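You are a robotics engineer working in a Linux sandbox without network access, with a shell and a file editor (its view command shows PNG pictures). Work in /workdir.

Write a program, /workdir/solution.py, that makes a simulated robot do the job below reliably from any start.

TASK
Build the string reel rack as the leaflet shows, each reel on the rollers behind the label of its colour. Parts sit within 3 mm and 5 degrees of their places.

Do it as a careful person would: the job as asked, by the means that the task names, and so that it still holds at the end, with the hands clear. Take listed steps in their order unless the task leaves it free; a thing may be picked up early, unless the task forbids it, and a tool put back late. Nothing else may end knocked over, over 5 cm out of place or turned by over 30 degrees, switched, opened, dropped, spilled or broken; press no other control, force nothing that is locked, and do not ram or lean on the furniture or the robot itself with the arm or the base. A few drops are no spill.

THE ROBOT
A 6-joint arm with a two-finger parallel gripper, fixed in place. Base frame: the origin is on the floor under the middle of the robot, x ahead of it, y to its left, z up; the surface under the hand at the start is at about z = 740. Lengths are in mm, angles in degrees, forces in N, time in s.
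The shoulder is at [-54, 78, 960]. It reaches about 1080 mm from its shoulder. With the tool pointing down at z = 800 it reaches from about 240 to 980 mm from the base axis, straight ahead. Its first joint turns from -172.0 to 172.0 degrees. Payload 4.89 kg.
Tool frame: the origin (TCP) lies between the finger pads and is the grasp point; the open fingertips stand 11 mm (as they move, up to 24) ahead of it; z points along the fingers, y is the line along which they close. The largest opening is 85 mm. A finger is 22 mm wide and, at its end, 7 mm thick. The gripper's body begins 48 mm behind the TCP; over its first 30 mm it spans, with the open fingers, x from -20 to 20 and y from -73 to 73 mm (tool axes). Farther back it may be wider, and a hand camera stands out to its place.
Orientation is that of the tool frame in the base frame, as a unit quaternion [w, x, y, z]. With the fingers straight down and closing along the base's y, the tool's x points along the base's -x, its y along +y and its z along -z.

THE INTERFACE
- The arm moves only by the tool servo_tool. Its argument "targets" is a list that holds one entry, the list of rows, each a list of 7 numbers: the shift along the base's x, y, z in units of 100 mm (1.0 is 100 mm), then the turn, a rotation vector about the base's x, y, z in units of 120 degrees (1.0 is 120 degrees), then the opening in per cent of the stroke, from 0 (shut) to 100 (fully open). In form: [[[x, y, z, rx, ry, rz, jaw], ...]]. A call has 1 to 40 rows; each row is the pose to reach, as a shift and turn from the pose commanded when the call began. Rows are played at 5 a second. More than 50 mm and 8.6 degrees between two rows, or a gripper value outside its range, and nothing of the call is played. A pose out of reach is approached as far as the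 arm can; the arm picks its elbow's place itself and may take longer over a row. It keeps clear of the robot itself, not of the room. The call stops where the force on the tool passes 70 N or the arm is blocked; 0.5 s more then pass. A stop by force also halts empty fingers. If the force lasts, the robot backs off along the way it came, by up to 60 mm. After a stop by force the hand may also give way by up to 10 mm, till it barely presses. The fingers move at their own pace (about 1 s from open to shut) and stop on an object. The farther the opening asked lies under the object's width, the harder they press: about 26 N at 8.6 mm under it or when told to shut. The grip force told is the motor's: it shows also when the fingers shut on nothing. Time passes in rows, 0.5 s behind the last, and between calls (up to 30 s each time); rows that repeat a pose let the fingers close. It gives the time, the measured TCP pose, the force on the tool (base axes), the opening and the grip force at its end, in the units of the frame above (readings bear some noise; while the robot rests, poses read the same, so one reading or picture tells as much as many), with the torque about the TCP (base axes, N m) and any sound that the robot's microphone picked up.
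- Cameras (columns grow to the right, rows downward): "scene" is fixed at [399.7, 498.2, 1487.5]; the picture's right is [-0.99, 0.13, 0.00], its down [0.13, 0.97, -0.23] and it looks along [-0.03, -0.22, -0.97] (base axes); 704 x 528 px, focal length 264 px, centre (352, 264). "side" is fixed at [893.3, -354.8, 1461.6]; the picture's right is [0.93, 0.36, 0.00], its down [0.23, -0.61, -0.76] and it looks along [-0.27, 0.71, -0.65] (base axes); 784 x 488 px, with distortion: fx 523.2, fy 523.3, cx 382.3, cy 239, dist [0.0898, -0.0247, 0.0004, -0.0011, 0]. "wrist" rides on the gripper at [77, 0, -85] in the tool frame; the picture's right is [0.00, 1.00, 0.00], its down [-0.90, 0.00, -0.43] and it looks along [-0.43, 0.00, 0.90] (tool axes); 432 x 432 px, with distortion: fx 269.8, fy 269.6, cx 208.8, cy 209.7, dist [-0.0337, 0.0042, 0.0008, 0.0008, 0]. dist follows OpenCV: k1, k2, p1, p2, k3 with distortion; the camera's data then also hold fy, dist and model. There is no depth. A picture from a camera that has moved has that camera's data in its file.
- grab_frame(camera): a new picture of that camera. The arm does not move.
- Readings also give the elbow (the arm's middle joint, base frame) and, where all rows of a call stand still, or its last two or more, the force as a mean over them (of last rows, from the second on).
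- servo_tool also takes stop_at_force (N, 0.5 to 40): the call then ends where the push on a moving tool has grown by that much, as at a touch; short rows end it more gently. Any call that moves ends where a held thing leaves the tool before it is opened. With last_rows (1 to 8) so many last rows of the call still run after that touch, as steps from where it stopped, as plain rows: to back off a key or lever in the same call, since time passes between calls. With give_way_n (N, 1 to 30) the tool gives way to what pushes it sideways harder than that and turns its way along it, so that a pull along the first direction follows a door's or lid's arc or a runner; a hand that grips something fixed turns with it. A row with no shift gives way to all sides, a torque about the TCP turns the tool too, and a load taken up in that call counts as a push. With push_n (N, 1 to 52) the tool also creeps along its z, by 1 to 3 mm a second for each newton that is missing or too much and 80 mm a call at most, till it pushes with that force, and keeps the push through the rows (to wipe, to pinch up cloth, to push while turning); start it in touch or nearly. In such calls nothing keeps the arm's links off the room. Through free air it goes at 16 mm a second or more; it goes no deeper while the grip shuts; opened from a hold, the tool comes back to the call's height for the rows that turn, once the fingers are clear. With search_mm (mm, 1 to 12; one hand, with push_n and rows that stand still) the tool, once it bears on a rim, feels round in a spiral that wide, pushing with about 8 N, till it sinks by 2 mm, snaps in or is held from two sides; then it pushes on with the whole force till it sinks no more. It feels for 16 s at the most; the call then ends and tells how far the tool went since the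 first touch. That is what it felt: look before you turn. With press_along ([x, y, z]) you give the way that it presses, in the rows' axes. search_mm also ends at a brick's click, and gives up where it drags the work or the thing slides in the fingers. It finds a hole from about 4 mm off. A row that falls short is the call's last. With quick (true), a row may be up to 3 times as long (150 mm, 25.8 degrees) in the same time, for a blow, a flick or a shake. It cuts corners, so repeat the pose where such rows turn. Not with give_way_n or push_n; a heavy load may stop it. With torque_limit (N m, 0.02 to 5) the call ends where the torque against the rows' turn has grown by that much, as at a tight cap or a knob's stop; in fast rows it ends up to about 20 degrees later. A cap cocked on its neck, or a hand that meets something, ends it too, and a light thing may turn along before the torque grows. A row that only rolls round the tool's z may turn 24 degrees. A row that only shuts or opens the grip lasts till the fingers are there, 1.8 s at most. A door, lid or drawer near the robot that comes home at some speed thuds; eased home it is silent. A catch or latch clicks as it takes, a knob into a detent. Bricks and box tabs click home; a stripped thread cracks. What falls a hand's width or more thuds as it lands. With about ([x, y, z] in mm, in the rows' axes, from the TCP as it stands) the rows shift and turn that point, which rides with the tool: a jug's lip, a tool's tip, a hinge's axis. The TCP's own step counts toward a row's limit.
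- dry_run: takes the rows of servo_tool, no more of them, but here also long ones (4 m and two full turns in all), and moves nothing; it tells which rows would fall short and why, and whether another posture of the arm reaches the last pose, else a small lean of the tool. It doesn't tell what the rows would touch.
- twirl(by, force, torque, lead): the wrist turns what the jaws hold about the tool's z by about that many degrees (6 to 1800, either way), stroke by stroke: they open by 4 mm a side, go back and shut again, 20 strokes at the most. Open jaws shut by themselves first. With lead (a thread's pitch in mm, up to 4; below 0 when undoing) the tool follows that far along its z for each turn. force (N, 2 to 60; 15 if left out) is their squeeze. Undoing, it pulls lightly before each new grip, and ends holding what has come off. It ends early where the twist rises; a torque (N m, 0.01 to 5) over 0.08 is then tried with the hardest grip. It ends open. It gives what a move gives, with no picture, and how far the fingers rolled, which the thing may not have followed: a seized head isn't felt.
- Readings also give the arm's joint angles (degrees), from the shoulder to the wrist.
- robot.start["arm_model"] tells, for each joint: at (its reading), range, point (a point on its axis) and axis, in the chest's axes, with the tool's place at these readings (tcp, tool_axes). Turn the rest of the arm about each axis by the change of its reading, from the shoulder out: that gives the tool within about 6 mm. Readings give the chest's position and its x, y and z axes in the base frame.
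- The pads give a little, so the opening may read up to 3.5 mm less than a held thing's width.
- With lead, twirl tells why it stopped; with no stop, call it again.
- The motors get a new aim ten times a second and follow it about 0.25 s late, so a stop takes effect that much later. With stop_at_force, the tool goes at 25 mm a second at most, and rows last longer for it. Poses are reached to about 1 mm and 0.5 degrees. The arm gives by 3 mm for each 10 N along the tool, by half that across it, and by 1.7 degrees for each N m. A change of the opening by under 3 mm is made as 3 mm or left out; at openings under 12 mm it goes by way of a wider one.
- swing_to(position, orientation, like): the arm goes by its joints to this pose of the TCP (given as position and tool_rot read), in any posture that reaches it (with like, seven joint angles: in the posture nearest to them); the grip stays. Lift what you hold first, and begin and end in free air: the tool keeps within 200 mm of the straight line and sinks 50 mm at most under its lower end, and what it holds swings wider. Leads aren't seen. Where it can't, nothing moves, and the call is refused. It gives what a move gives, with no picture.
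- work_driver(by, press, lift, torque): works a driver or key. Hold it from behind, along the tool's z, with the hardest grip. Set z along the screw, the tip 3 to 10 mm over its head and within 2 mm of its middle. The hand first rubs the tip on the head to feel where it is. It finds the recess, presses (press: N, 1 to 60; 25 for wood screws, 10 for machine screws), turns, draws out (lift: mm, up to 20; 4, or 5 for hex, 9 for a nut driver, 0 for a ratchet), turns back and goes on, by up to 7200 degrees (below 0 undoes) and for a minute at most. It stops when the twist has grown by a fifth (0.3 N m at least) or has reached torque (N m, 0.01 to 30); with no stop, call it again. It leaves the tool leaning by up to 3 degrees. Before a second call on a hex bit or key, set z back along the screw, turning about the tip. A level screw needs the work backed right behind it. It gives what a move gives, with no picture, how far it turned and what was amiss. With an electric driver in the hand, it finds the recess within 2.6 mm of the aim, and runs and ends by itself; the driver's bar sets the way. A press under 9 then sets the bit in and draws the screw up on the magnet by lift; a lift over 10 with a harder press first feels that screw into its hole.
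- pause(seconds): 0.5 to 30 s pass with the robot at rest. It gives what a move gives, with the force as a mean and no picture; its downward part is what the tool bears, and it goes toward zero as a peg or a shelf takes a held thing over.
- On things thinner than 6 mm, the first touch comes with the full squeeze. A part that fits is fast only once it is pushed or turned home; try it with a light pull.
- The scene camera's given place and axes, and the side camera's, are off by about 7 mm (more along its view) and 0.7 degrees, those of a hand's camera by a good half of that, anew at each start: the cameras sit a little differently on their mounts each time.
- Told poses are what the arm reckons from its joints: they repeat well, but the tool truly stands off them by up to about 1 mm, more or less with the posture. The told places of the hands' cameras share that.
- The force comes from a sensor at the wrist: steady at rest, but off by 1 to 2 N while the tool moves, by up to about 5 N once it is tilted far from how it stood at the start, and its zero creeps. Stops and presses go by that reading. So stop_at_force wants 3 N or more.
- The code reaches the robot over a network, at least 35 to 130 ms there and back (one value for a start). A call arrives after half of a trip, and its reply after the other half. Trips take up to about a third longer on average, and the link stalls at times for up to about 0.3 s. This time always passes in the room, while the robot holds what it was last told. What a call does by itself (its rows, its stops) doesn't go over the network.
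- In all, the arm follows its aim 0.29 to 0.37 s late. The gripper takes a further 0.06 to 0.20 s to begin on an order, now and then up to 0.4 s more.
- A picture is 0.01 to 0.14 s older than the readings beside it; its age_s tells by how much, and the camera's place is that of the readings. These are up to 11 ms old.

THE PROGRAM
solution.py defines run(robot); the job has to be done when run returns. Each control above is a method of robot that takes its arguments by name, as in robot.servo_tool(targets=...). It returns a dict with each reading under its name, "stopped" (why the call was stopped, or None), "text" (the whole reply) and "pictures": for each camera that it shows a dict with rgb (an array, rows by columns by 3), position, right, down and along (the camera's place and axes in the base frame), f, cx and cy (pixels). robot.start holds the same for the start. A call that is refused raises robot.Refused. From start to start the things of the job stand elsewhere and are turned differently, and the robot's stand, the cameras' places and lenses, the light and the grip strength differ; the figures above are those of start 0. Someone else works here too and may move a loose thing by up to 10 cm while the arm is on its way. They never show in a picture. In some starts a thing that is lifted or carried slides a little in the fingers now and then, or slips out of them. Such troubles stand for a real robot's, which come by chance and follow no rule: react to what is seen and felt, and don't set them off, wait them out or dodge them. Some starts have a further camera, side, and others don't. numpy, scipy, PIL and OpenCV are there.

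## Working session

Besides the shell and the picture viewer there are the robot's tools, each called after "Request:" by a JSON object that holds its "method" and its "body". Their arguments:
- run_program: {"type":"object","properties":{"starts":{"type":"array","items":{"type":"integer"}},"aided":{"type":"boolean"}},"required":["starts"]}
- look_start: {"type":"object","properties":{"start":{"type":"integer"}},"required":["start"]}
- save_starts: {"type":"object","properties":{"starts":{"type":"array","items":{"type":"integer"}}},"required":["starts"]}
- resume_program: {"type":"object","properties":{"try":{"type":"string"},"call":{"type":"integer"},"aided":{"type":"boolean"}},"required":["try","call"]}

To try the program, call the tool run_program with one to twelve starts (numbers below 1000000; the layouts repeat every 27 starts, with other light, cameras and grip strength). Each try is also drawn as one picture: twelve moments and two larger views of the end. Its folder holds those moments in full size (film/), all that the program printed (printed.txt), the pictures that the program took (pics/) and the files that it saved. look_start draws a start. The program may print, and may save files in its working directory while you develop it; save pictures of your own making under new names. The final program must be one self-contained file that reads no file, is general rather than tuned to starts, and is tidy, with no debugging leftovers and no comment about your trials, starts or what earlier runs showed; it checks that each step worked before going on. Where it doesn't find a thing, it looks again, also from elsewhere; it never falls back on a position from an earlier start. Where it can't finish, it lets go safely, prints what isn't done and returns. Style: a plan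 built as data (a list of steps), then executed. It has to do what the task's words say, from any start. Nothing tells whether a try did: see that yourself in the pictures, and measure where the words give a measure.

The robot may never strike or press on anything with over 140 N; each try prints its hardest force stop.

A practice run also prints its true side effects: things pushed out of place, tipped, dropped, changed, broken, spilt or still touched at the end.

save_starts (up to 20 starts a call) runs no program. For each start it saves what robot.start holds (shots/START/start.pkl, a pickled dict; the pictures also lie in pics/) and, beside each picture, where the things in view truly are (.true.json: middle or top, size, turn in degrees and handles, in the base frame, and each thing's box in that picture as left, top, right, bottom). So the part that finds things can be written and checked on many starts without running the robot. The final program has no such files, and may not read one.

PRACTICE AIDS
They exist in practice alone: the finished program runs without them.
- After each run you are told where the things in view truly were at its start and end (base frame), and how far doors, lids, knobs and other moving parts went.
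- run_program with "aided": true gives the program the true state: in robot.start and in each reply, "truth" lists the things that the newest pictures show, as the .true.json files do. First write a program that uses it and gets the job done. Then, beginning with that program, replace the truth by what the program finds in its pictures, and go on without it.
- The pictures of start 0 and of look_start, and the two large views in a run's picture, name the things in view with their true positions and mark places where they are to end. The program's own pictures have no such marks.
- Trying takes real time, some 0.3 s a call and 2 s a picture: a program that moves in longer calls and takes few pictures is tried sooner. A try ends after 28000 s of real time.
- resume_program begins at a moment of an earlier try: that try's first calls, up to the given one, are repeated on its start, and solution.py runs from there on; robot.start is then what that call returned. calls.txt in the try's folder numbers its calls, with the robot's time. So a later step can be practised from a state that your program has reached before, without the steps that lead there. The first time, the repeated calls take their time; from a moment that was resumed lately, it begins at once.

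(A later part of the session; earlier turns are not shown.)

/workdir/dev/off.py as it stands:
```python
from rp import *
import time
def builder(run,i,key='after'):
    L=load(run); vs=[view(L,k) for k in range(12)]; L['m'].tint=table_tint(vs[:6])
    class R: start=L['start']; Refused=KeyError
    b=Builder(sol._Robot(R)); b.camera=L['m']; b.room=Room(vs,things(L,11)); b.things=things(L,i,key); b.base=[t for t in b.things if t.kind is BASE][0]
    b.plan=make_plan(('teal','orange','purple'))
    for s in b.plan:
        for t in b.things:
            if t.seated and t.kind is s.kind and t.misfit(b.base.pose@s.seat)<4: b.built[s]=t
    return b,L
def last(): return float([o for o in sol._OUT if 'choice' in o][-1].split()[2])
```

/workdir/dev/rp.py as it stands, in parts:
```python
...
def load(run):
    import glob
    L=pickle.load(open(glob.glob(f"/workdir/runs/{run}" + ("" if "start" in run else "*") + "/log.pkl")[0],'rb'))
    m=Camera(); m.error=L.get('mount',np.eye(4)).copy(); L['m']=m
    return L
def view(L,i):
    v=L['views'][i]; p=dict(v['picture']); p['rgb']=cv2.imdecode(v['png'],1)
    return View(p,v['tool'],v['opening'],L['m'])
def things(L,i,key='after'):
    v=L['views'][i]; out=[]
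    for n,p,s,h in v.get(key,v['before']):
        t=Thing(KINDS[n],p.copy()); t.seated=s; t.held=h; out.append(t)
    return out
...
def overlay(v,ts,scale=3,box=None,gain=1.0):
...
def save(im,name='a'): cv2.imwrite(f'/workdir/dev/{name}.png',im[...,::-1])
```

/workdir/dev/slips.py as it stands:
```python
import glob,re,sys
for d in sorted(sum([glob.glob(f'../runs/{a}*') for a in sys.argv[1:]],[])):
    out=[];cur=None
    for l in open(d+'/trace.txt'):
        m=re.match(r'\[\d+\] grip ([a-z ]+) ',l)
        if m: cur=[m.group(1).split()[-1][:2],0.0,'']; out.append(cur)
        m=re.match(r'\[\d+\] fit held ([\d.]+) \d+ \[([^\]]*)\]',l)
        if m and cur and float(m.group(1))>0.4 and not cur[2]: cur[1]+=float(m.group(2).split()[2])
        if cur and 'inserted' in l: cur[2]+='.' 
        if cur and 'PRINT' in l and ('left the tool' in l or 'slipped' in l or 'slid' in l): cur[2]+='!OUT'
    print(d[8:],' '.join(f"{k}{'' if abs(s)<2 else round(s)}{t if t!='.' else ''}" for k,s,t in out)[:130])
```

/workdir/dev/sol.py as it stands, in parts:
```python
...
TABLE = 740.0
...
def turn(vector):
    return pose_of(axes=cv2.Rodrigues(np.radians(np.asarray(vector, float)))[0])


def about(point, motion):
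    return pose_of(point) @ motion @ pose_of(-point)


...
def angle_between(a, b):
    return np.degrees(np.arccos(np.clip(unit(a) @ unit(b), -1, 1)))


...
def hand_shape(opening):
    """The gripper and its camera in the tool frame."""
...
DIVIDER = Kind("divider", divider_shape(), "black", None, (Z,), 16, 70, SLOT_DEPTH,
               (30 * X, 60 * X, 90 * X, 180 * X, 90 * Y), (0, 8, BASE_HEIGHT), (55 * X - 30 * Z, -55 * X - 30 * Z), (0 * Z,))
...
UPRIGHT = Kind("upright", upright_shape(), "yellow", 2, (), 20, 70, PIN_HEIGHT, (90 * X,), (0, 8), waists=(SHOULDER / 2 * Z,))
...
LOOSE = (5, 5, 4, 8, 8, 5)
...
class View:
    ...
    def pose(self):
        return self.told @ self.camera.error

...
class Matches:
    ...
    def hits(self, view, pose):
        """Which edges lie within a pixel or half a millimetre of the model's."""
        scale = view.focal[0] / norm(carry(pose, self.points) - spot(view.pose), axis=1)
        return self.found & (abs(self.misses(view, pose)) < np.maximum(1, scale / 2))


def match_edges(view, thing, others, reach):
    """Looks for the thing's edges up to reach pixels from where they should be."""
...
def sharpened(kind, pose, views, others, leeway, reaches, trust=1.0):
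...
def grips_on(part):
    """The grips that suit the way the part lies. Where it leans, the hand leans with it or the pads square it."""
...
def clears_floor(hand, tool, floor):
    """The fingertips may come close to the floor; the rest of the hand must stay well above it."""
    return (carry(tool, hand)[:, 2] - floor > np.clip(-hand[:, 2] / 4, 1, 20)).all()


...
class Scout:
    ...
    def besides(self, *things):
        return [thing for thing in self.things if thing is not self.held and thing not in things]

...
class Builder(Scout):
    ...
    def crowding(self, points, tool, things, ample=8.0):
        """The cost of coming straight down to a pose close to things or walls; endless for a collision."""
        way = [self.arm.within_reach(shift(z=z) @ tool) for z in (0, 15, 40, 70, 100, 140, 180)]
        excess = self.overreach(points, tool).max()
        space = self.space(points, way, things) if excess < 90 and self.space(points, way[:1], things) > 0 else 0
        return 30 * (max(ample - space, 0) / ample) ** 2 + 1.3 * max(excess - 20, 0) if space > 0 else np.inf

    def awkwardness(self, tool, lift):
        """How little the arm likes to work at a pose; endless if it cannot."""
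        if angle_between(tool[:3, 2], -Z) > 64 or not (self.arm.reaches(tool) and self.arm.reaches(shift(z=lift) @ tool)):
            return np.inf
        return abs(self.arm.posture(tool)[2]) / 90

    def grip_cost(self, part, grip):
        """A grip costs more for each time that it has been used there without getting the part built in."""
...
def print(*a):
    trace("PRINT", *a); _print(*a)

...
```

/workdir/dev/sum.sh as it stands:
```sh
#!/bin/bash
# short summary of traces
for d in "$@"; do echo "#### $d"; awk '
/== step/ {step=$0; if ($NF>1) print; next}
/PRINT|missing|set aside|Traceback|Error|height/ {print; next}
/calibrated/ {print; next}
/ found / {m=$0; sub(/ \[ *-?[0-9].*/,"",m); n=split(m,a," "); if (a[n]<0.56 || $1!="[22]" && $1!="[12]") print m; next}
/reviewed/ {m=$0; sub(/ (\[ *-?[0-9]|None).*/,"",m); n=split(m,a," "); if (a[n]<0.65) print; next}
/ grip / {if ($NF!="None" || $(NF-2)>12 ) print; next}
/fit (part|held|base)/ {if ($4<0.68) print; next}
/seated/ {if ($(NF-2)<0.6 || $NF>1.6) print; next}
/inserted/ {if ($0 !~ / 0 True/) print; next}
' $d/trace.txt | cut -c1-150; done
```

View /workdir/dev/a.png

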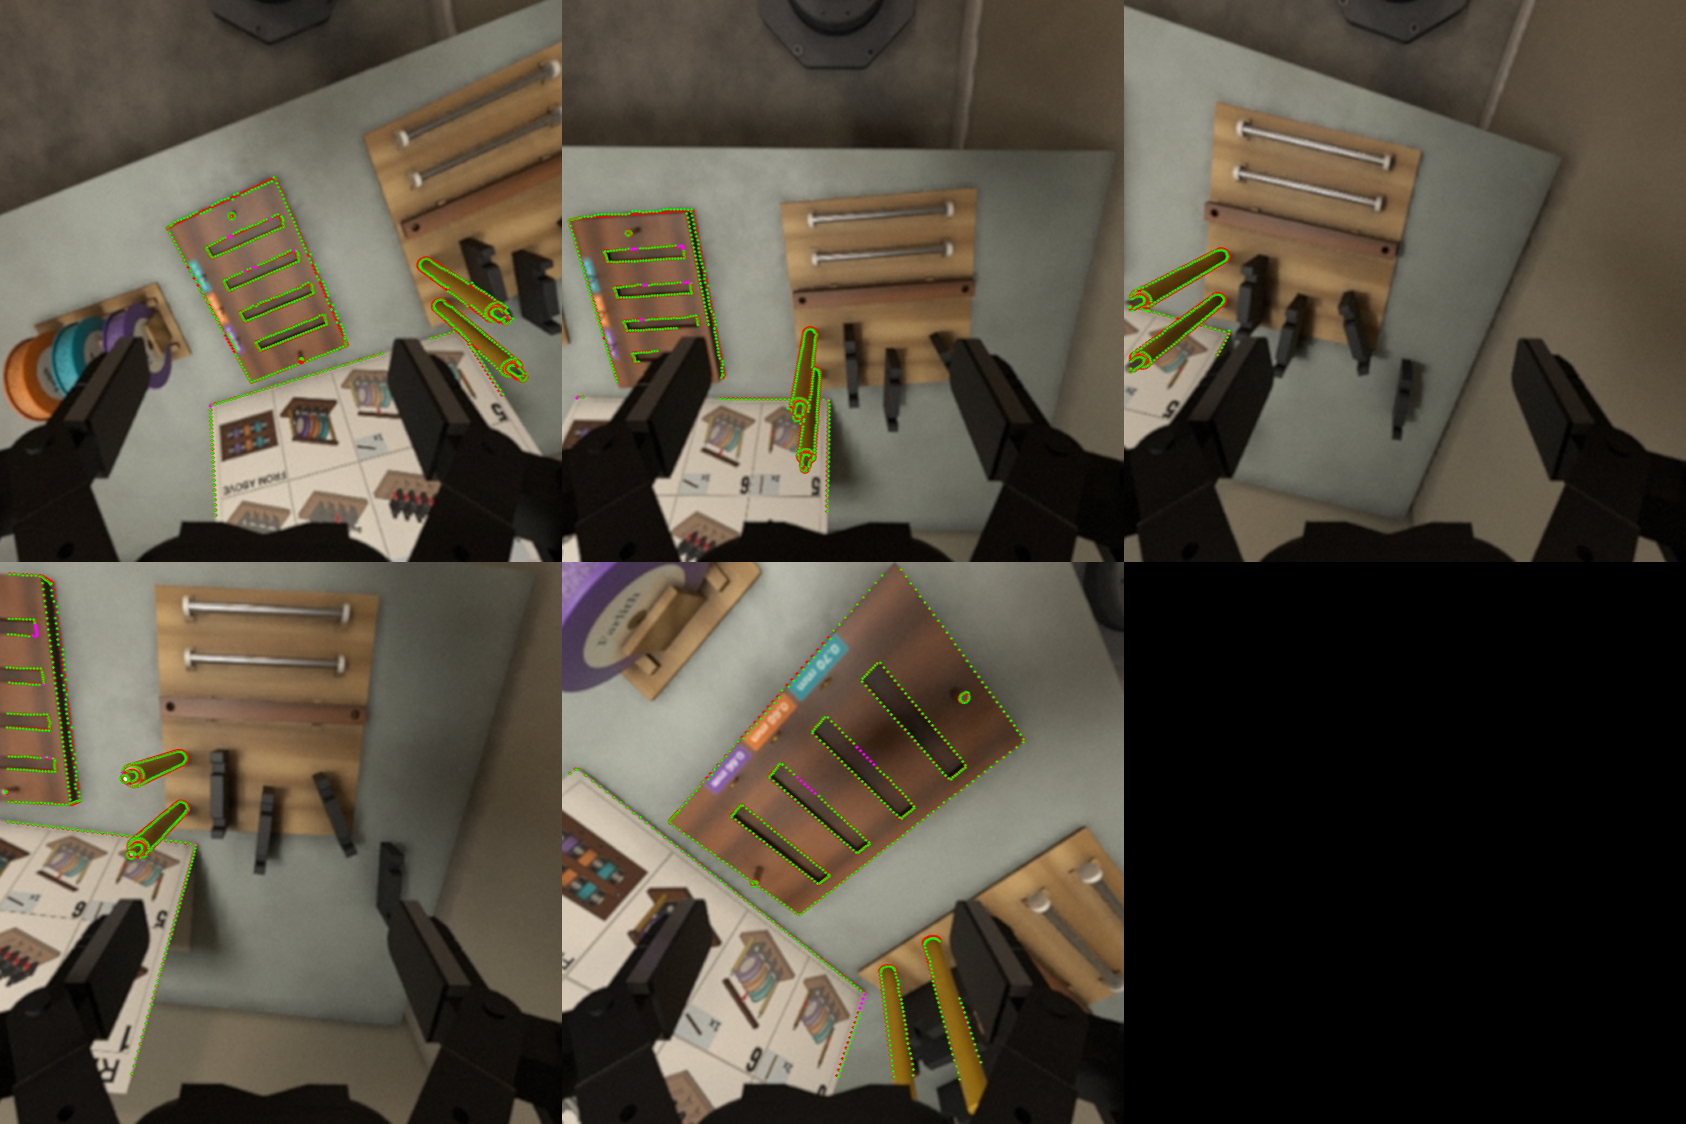

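```bash
cd /workdir/dev; export OMP_NUM_THREADS=1 OPENBLAS_NUM_THREADS=1; cat > t.py <<'E'
from off import *
L=load('019_start27'); ids=[38,39,40,41]
ims=[overlay(view(L,i),things(L,ids[2]) if i!=39 else [],3,box=(90,90,340,320),gain=1.6) for i in ids]
save(np.vstack([np.hstack(ims[:2]),np.hstack(ims[2:])]))
b,L=builder('019_start27',40)
p=[t for t in b.things if t.kind is DIVIDER and abs(t.pose[2,2])<0.9][0]
print(inv(b.base.pose)@p.pose)
R=[]
for g in grips_on(p):
    tool=p.pose@g.tool
    R.append((g.dislike+b.grip_cost(p,g),g.dislike,g.width,g.opening,angle_between(tool[:3,2],-Z),angle_between(tool[:3,1],tool[:3,1]*(1,1,0)),b.awkwardness(tool,70),clears_floor(hand_shape(g.opening).skin,tool,TABLE+8),b.crowding(hand_shape(g.opening).skin,tool,b.besides(p))))
R=np.array(sorted(R)); print(R[:10]); print(R[R[:,5]>20][:10])
E
python3 t.py
```

```text
[[  0.     0.71  -0.71 -96.65]
 [ -1.     0.    -0.     0.07]
 [  0.     0.71   0.71  18.3 ]
 [  0.     0.     0.     1.  ]]
[[59.01 43.4  60.   74.   45.02  0.    0.1   1.    2.2 ]
 [59.11 43.4  60.   74.   44.98  0.    0.18  1.    0.  ]
 [61.68 44.73 60.   74.   37.02  0.    0.12  1.    0.  ]
 [61.85 44.73 60.   74.   36.98  0.    0.19  1.    0.  ]
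 [62.01 46.4  60.   67.   45.02  0.    0.1   1.    2.4 ]
 [62.11 46.4  60.   67.   44.98  0.    0.18  1.    2.4 ]
 [63.55 46.06 60.   74.   29.02  0.    0.14  1.    0.  ]
 [63.77 46.06 60.   74.   28.98  0.    0.19  1.    0.  ]
 [64.68 47.73 60.   67.   37.02  0.    0.12  1.    3.32]
 [64.76 52.6  16.   40.    9.98  0.    0.17  1.    0.  ]]
[[  inf 29.21 16.   30.   44.86 44.86  0.    1.     inf]
 [  inf 29.21 16.   30.   44.86 44.86   inf  1.     inf]
 [  inf 30.46 16.   30.   45.72 44.86  0.12  1.     inf]
 [  inf 30.46 16.   30.   45.73 44.86  0.1   1.     inf]
 [  inf 30.46 16.   30.   45.72 44.86   inf  1.     inf]
 [  inf 30.46 16.   30.   45.73 44.86   inf  1.     inf]
 [  inf 30.55 16.   30.   44.86 44.86  0.    1.     inf]
 [  inf 30.55 16.   30.   44.86 44.86  0.    1.     inf]
 [  inf 30.55 16.   30.   44.86 44.86   inf  1.     inf]
 [  inf 30.55 16.   30.   44.86 44.86   inf  1.     inf]]
```

View /workdir/dev/a.png

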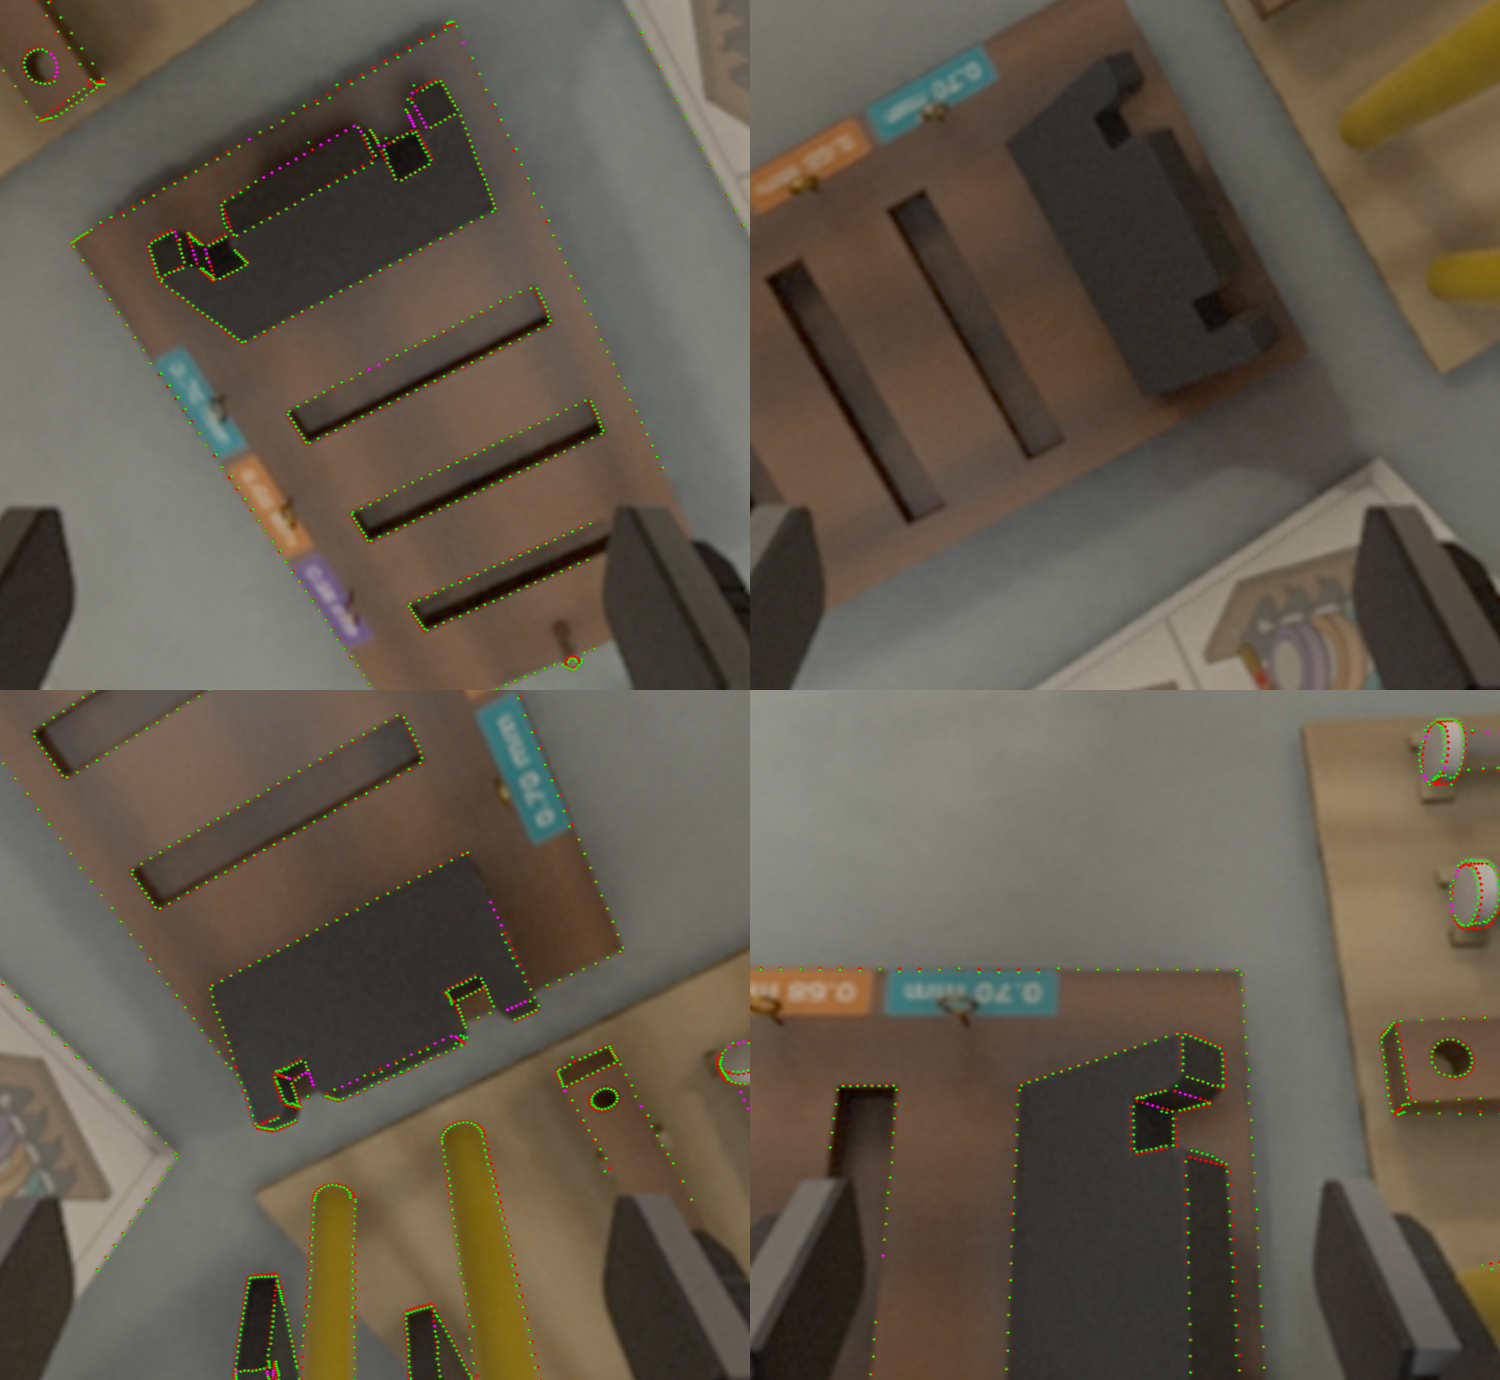

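```bash
cd /workdir/dev; python3 slips.py 013 015 018 019 | grep -E "[a-z]-?[0-9]+[ !.]|OUT" | awk '{s=$0; sub(/^[^ ]* /,"",s); if (s ~ /[0-9]|OUT/) print}' | cut -c1-170; cd ../runs; ../dev/sum.sh 019_start39 | tail -75 | cut -c1-130
```

```text
013_start10 di di!OUT di di-3 di di di di up di ro ro re re re up up28 ba
013_start12 di!OUT di di!OUT di di di di3 di di ro ro re4 re2 re4 up3..... up..... ba..
013_start13 di.... di7 di di2 ro ro ro re re-4 re up up ba
013_start2 di di di di di ro ro-5 ro re re re up up up ba ba
013_start5 di di4 di di ro ro ro re re4 re up up ba up..............
013_start9 di di3 di di
015_start1015 di di di di ro ro-2 re re re up up ba
015_start1018 di di2 di3 di ro ro re re re up up ba
015_start1019 di2 di3 di di2 ro-2 ro re re re up up ba
015_start1020 di di12 di.. di ro ro re re6 re up up ba4
015_start1021 di!OUT di3 di di!OUT di di ro ro.. re5 re re2 up up ba
015_start1022 di di di di6 ro ro re re re6 up up ba
015_start1023 di di di di4 ro ro re re re up up ba
015_start1024 di di2 di di6......... ro ro re re6 re up up ba-2
015_start1025 di di3 di di ro ro re re re up up ba
018_start0 di di di!OUT di di di di di di!OUT di up di di di di di ro ro re re-3 re up2 up ba
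018_start10 di6 di di di di!OUT di di di!OUT di di di ro ro2 re-2 re re up up ba6
018_start13 di di di di di di di8 di5 di di di!OUT di di di di di di!OUT di di di di ro ro re4 re6 re up up ba
018_start19 di di!OUT di di di di di di di4 up di7 ro ro re re4 re up up!OUT up!OUT
018_start20 di di di di di di di di di di up up ba di di di di di2 di di ro ro3 re re re up up ba
018_start23 di di di up di di!OUT di di di di di di di up di di di di di di ro ba ro2 re re re up up ba-2
018_start3 di2 di di di di di di di di di di ro ro ro re-3 re re up up ba
018_start6 di di di di di.. di!OUT di di di di di di di di!OUT di di di ro ro re5 re re
018_start8 di di di di di di di di ro ro re re re up... up ba-2
019_start27 di!OUT di di di di di di di di di di di di di di di
019_start32 di di di di ro ro re5 re re up up up up up up re up up up ba
019_start34 di di4 di4 di!OUT di di!OUT di di di di!OUT di di di22!OUT di ro ro re re10 re4 up!OUT up up up up up up up ba
019_start36 di di8 di6 di ro ro re-4 re-4 re6 up...... up ba!OUT ba-4
019_start39 di di7 di di ro ro ro up up ba
019_start41 di di di!OUT di3 di ro ro ro re re re re
019_start43 di di!OUT di!OUT di di di di di di ro ro ro ro3 re re re up up up2 up ba
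019_start46 di di!OUT di di di6 di di ro ro ro re re re re re re re re re re re re re re re re re
019_start49 di di di3 di ro ro ro re
019_start52 di di!OUT di di di di di ro ro4 re re re up up ba
#### 019_start39
[12] calibrated [0.96 0.74] [ 1.9  -0.58 -2.2 ] [-0.13  0.08 -0.47]
[24] calibrated [0.98 0.75] [-0.42 -1.31 -2.33] [-0.21  0.16 -0.34]
[24] found top bar 0.75
[24] found divider 0.79
[24] found divider 0.75
[24] found divider 0.94
[24] found divider 0.93
[24] found roller 0.6
[24] found roller 0.55
[50] fit held 0.67 105 [ 0.19 -0.02  7.41] [-0.02 -0.79 -0.1 ] centre [ 0.49  0.33 32.52]
[101] found base 0.92
[126] PRINT roller into the rear notches: staged drop 0/21
[135] found roller 0.48
[135] == step roller into the rear notches 2
[145] PRINT roller into the rear notches: staged drop 9/17
[154] found base 0.89
[154] found roller 0.73
[154] == step roller into the rear notches 3
[162] set aside [810. 300. 740.] 20
[165] PRINT roller into the rear notches: staged drop 7/14
[174] found upright 0.68
[174] == step roller into the rear notches 4
[174] grip upright [788.67 329.98 750.41] [ -0.    21.29 116.8 ] lean 28.82 34 [0. 0. 1.]
[182] set aside [750. 270. 740.] 280
[194] reviewed purple reel 0.63 [-2.72 -2.93 -0.  ]
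[194] reviewed upright 0.0 None
[194] found upright 0.67
[194] == step roller into the rear notches 5
[202] set aside [720. 420. 740.] 320
[214] reviewed roller 0.62 [ 0.31  0.21 -0.  ]
[214] == step roller into the rear notches 6
[224] found base 0.87
[224] == step roller into the rear notches 7
[234] found base 0.83
[234] == step roller into the rear notches 8
[244] found base 0.86
[244] == step roller into the rear notches 9
[254] found base 0.87
[254] == step roller into the rear notches 10
[264] found base 0.86
[264] == step roller into the rear notches 11
[274] found base 0.89
[274] == step roller into the rear notches 12
[284] found base 0.86
[284] == step roller into the rear notches 13
[294] found base 0.87
[294] == step roller into the rear notches 14
[304] found base 0.87
[304] == step roller into the rear notches 15
[314] found base 0.88
[314] == step roller into the rear notches 16
[324] found base 0.82
[324] == step roller into the rear notches 17
[324] PRINT Giving up, as 16 tries did not get the roller into the rear notches. Not done: roller into the rear notches, teal reel
```

```bash
cd /workdir/runs; grep -A9 "notches 6\|notches 7" 019_start39/trace.txt | cut -c1-260; cd ../dev;  export OMP_NUM_THREADS=1 OPENBLAS_NUM_THREADS=1; cat > t.py <<'E'
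from off import *
L=load('019_start39'); ids=[i for i,v in enumerate(L['views']) if 216<v['call']<226]
for c in L['calls'][214:219]: print(c[0],len(c[1].get('targets',[[]])[0]),c[1].get('targets',[[0]])[0][-1],{k:c[2].get(k) for k in ('position','wrist_force','stopped','grip_width','time_s')})
ims=[overlay(view(L,i),things(L,ids[2]),2,box=(70,70,360,340),gain=1.3) for i in ids[:3]]
save(np.hstack(ims))
E
python3 t.py
```

```text
[214] == step roller into the rear notches 6
[214] choice 0.5
[214] draw out [511.78 337.5  750.  ] [-22.5   38.97   0.  ] [ 0.  0. -1.]
[216] TEXT ["stopped in row 12: the force on the tool changed by as much as was asked; the commanded pose now lies on the row's line, as far along as the tool got"]
[217]    true steel roller [511.0, 341.0, 750.0] -8.0 90 in tool [-21.7 -35.8  19.6] w 0.0
[220] view 65
[222] view 66
[224] view 67
[224] found base 0.87 [598.01 265.84 763.02] [ 0.   -0.   76.27]
[224] seated? roller into the front notches 0.77 223 0.23
--
[224] == step roller into the rear notches 7
[224] choice 0.26
[224] draw out [510.67 340.86 750.  ] [-22.5   38.97   0.  ] [ 0.  0. -1.]
[226] TEXT ["stopped in row 10: the force on the tool changed by as much as was asked; the commanded pose now lies on the row's line, as far along as the tool got"]
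[230] view 68
[232] view 69
[234] view 70
[234] found base 0.83 [598.03 265.8  763.02] [ 0.   -0.   76.27]
[234] seated? roller into the front notches 0.7 225 0.8
[234] reviewed upright 0.87 [-0.05  0.23  0.  ]
servo_tool 19 [-2.141, -0.523, -1.44, -0.036, 0.03, -0.835, 0.0] {'position': [511.6, 337.8, 819.8], 'wrist_force': [-1.1, -0.1, -1.2], 'stopped': None, 'grip_width': 0.0, 'time_s': 476.7}
servo_tool 12 [0.0, -0.0, -0.48, 0.0, 0.0, 0.0, 0.0] {'position': [511.5, 337.8, 779.2], 'wrist_force': [-0.7, -0.1, -0.2], 'stopped': "stopped in row 12: the force on the tool changed by as much as was asked; the commanded pose now lies on the row's line, as far along as the tool got", 'grip_width': 0.0, 'time_s': 479.8}
servo_tool 12 [-0.225, 0.39, 0.0, -0.0, -0.0, 0.0, 0.0] {'position': [489.3, 376.8, 769.6], 'wrist_force': [-0.9, -0.2, -0.6], 'stopped': None, 'grip_width': 0.0, 'time_s': 482.9}
servo_tool 5 [0.0, 0.0, 0.7, -0.0, -0.0, 0.0, 0.0] {'position': [488.9, 376.6, 839.8], 'wrist_force': [-0.9, 0.3, -1.9], 'stopped': None, 'grip_width': 0.0, 'time_s': 484.6}
servo_tool 15 [0.235, -0.433, 1.173, 0.028, 0.035, -0.638, 100.0] {'position': [512.5, 333.8, 956.8], 'wrist_force': [-0.4, -0.3, -1.5], 'stopped': None, 'grip_width': 85.2, 'time_s': 488.3}
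```

View /workdir/dev/a.png

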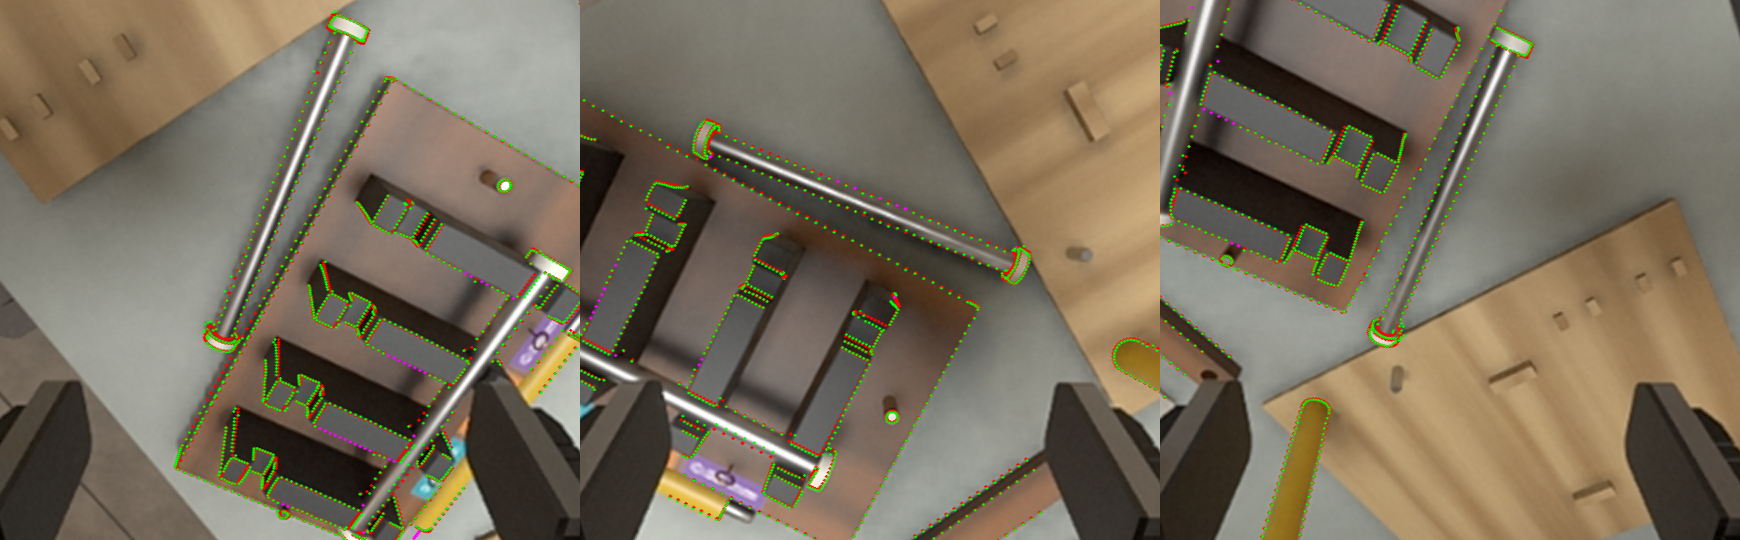

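```bash
cd /workdir/runs; awk '/notches 4/,/notches 5/' 019_start39/trace.txt | grep -v "view \|choice\|TEXT" | cut -c1-150; for s in 29 32 34 43; do echo "## $s"; awk '/step upright/,/step top bar/' 019_start$s/trace.txt | grep "PRINT\|found upr\| grip \|set aside\|missing\|reviewed upright 0.[0-5]" | cut -c1-130; done
```

```text
[174] == step roller into the rear notches 4
[174] grip upright [788.67 329.98 750.41] [ -0.    21.29 116.8 ] lean 28.82 34 [0. 0. 1.]
[176] fit part 0.9 104 [ 0.23 -0.01  1.07] [-0.    0.04  0.  ]
[179] gripped 19.5 [-0.5 -1.  -0.4] [-0.02  0.11  0.03]
[180]    true yellow upright [805.0, 326.0, 819.0] -103.0 90 in tool [27.  -0.1 40.3] w 19.5
[181] fit held 0.86 71 [-0.01  0.03  0.01] [-0.05 -0.24  0.09] centre [11.66  0.06 30.99]
[182] fit held 0.86 70 [ 0.   -0.01  0.01] [-0.01 -0.03  0.02] centre [11.65  0.06 31.01]
[182] set aside [750. 270. 740.] 280
[183]    true yellow upright [750.0, 269.0, 859.0] -69.0 180 in tool [26.7 -0.2 40.2] w 19.5
[184] fit held 0.73 77 [ 1.72 -0.1   1.04] [ 0.03 -0.49 -0.03] centre [13.24 -0.06 32.15]
[185]    true yellow upright [750.0, 270.0, 851.0] -69.0 179 in tool [26.5 -0.2 39.1] w 19.5
[186]    true yellow upright [750.0, 270.0, 833.0] -69.0 179 in tool [26.7 -0.2 39.6] w 19.5
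[187]    true yellow upright [747.0, 220.0, 795.0] -48.0 124 in tool [ 35.4 -11.7 100.8] w 33.6
[187]    true purple string reel [782.0, 146.0, 808.0] -135.0 90 in tool [-15.   10.1 162.8] w 33.6
[188]    true yellow upright [685.0, 231.0, 750.0] -14.0 90 in tool [146.  -70.9 139.6] w 33.6
[194] reviewed purple reel 0.63 [-2.72 -2.93 -0.  ]
[194] reviewed upright 0.0 None
[194] found upright 0.67 [683.59 229.85 750.15] [-89.58  10.8  -10.79]
[194] == step roller into the rear notches 5
## 29
[200] grip upright [523.12 407.68 839.5 ] [  0.    -0.   150.34] lean 0.0 34 None
[210] PRINT upright onto pin 1: staged drop 16/27
[219] found upright 0.75 [579.18 355.99 754.62] [  34.35 -103.62 -108.24]
[219] grip upright [473.81 358.11 839.5 ] [  0.     0.   150.34] lean 0.0 34 None
[237] grip upright [579.18 355.99 754.62] [ -0.    17.21 122.21] lean 42.5 34 [0. 0. 1.]
[246] set aside [600. 330. 740.] 20
[258] grip upright [599.55 329.69 831.51] [ -0.    -0.   150.34] lean 0.0 34 None
## 32
[203] grip upright [557.24 584.49 839.5 ] [  0.     0.   150.34] lean 0.0 34 None
[213] PRINT upright onto pin 1: staged drop 6/16
[222] found upright 0.67 [522.83 470.35 749.76] [ 84.68 -36.07 -36.14]
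[222] grip upright [522.83 470.35 749.76] [ -0.01  19.44 144.65] lean 37.01 34 [0. 0. 1.]
[230] set aside [870. 330. 740.] 120
[242] grip upright [508.5  534.39 839.5 ] [  0.     0.   150.34] lean 0.0 34 None
[260] grip upright [870.88 328.46 831.55] [ -0.    -0.   150.34] lean 0.0 34 None
[270] PRINT upright onto pin 2: staged drop 8/14
[279] found upright 0.61 [772.43 418.02 749.67] [ -23.42  115.09 -114.28]
[279] grip upright [772.43 418.02 749.67] [  0.   -17.21 122.21] lean 45.41 34 [0. 0. 1.]
[287] set aside [840. 360. 740.] 80
[299] grip upright [839.9  360.11 831.55] [  0.    -0.   150.34] lean 0.0 34 None
[309] PRINT upright onto pin 2: staged drop 6/14
[318] found upright 0.73 [845.68 332.03 752.36] [-55.13  86.08 -87.93]
[318] grip teal reel [673.94 321.44 856.32] [-16.76  -0.26  51.8 ] lean 30.0 44 None
[341] grip upright [845.68 332.03 752.36] [  0.03 -17.34  85.  ] lean 1.15 34 [-0. -1.  0.]
[349] set aside [720.  90. 740.] 320
[361] grip upright [723.21  87.32 749.69] [  0.   -17.21 122.21] lean 44.81 34 [0. 0. 1.]
[369] set aside [930.   0. 740.] 0
[381] grip upright [930.7    0.09 831.51] [  0.    -0.   150.34] lean 0.0 34 None
## 34
[397] grip upright [522.85 405.91 839.5 ] [ -0.     0.   150.34] lean 0.0 34 None
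[406] PRINT upright onto pin 1: the part slipped out of the fingers
[415] found upright 0.69 [614.52 345.11 750.08] [47.93 95.97 95.08]
[415] grip upright [614.52 345.11 750.08] [ -0.    21.29 116.8 ] lean 29.54 34 [0. 0. 1.]
[423] set aside [630. 390. 740.] 300
[435] grip upright [473.3  356.68 839.5 ] [ -0.    -0.   150.34] lean 0.0 34 None
[444] PRINT upright onto pin 1: staged drop 0/15
[453] found upright 0.74 [574.49 319.95 768.49] [-53.41  77.75 -87.5 ]
[453] grip upright [574.49 319.95 768.49] [ -0.24 -17.34  85.  ] lean 7.28 34 [-0. -1.  0.]
[461] set aside [540. 600. 740.] 140
[473] grip upright [631.06 389.74 831.5 ] [ -0.    -0.   150.34] lean 0.0 34 None
[483] PRINT upright onto pin 1: staged drop 3/16
[492] found upright 0.81 [631.3  387.04 831.5 ] [  -0.      0.   -154.66]
[492] grip upright [631.3  387.04 831.5 ] [ -0.     0.   150.34] lean 0.0 34 None
[514] grip upright [541.5  601.83 749.76] [ -0.01 -17.21 122.21] lean 44.45 34 [0. 0. 1.]
[522] set aside [480. 660. 740.] 40
[534] grip upright [481.4  660.3  831.53] [ -0.     0.   150.34] lean 0.0 34 None
## 43
[339] grip upright [546.68 630.24 839.5 ] [  0.     0.   150.34] lean 0.0 34 None
[357] grip upright [496.23 581.33 839.5 ] [ -0.    -0.   150.34] lean 0.0 34 None
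[367] PRINT upright onto pin 2: staged drop 4/15
[376] found upright 0.75 [472.26 408.07 749.  ] [ 87.48 -24.11 -24.18]
[376] grip upright [472.26 408.07 749.  ] [ -0.    17.21 147.21] lean 44.85 34 [0. 0. 1.]
[384] set aside [780. 420. 740.] 300
[396] grip upright [780.33 419.52 831.51] [ -0.    -0.   150.34] lean 0.0 34 None
```

```bash
cd /workdir/dev;  export OMP_NUM_THREADS=1 OPENBLAS_NUM_THREADS=1; cat > t.py <<'E'
from off import *
ims=[]
for run,call in (('019_start39',174),('019_start39',194),('019_start29',219),('019_start32',222),('019_start32',279),('019_start32',318),('019_start34',415),('019_start34',453),('019_start43',376)):
    L=load(run); ids=[i for i,v in enumerate(L['views']) if call-6<v['call']<=call]
    b,L=builder(run,ids[-1]); vs=[view(L,i) for i in ids]
    p=[t for t in b.things if t.kind is UPRIGHT and abs(t.pose[2,2])<0.5][0]
    out=[]
    for pose in (p.pose,p.pose@about(UPRIGHT.waists[0],turn(180*X))):
        r=sharpened(UPRIGHT,pose,vs,b.besides(p),LOOSE,(4,3,2,1.5),0.87)
        ms=[match_edges(v,r.thing,b.besides(p),2.5) for v in vs]
        h=np.concatenate([m.hits(v,r.thing.pose)[m.points[:,2]>168.5] for m,v in zip(ms,vs)])
        out+=[r.merit,h.sum(),len(h)]
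    print(run,call,np.round(out,2))
    if not ims: ims=[overlay(v,[p],2,box=(70,70,360,340),gain=1.3) for v in vs]
save(np.hstack(ims))
E
python3 t.py
```

```text
019_start39 174 [ 0.67  3.   28.    0.69 24.   44.  ]
019_start39 194 [ 0.67 39.   62.    0.6   2.   38.  ]
019_start29 219 [ 0.76 10.   18.    0.72 11.   33.  ]
019_start32 222 [ 0.67 18.   36.    0.62  2.   32.  ]
019_start32 279 [ 0.68  0.    0.    0.6  13.   44.  ]
019_start32 318 [ 0.72  0.    0.    0.54 14.   29.  ]
019_start34 415 [ 0.69 32.   40.    0.59  0.   44.  ]
019_start34 453 [ 0.74 18.   18.    0.66 13.   46.  ]
019_start43 376 [ 0.76 34.   36.    0.67 11.   58.  ]
```

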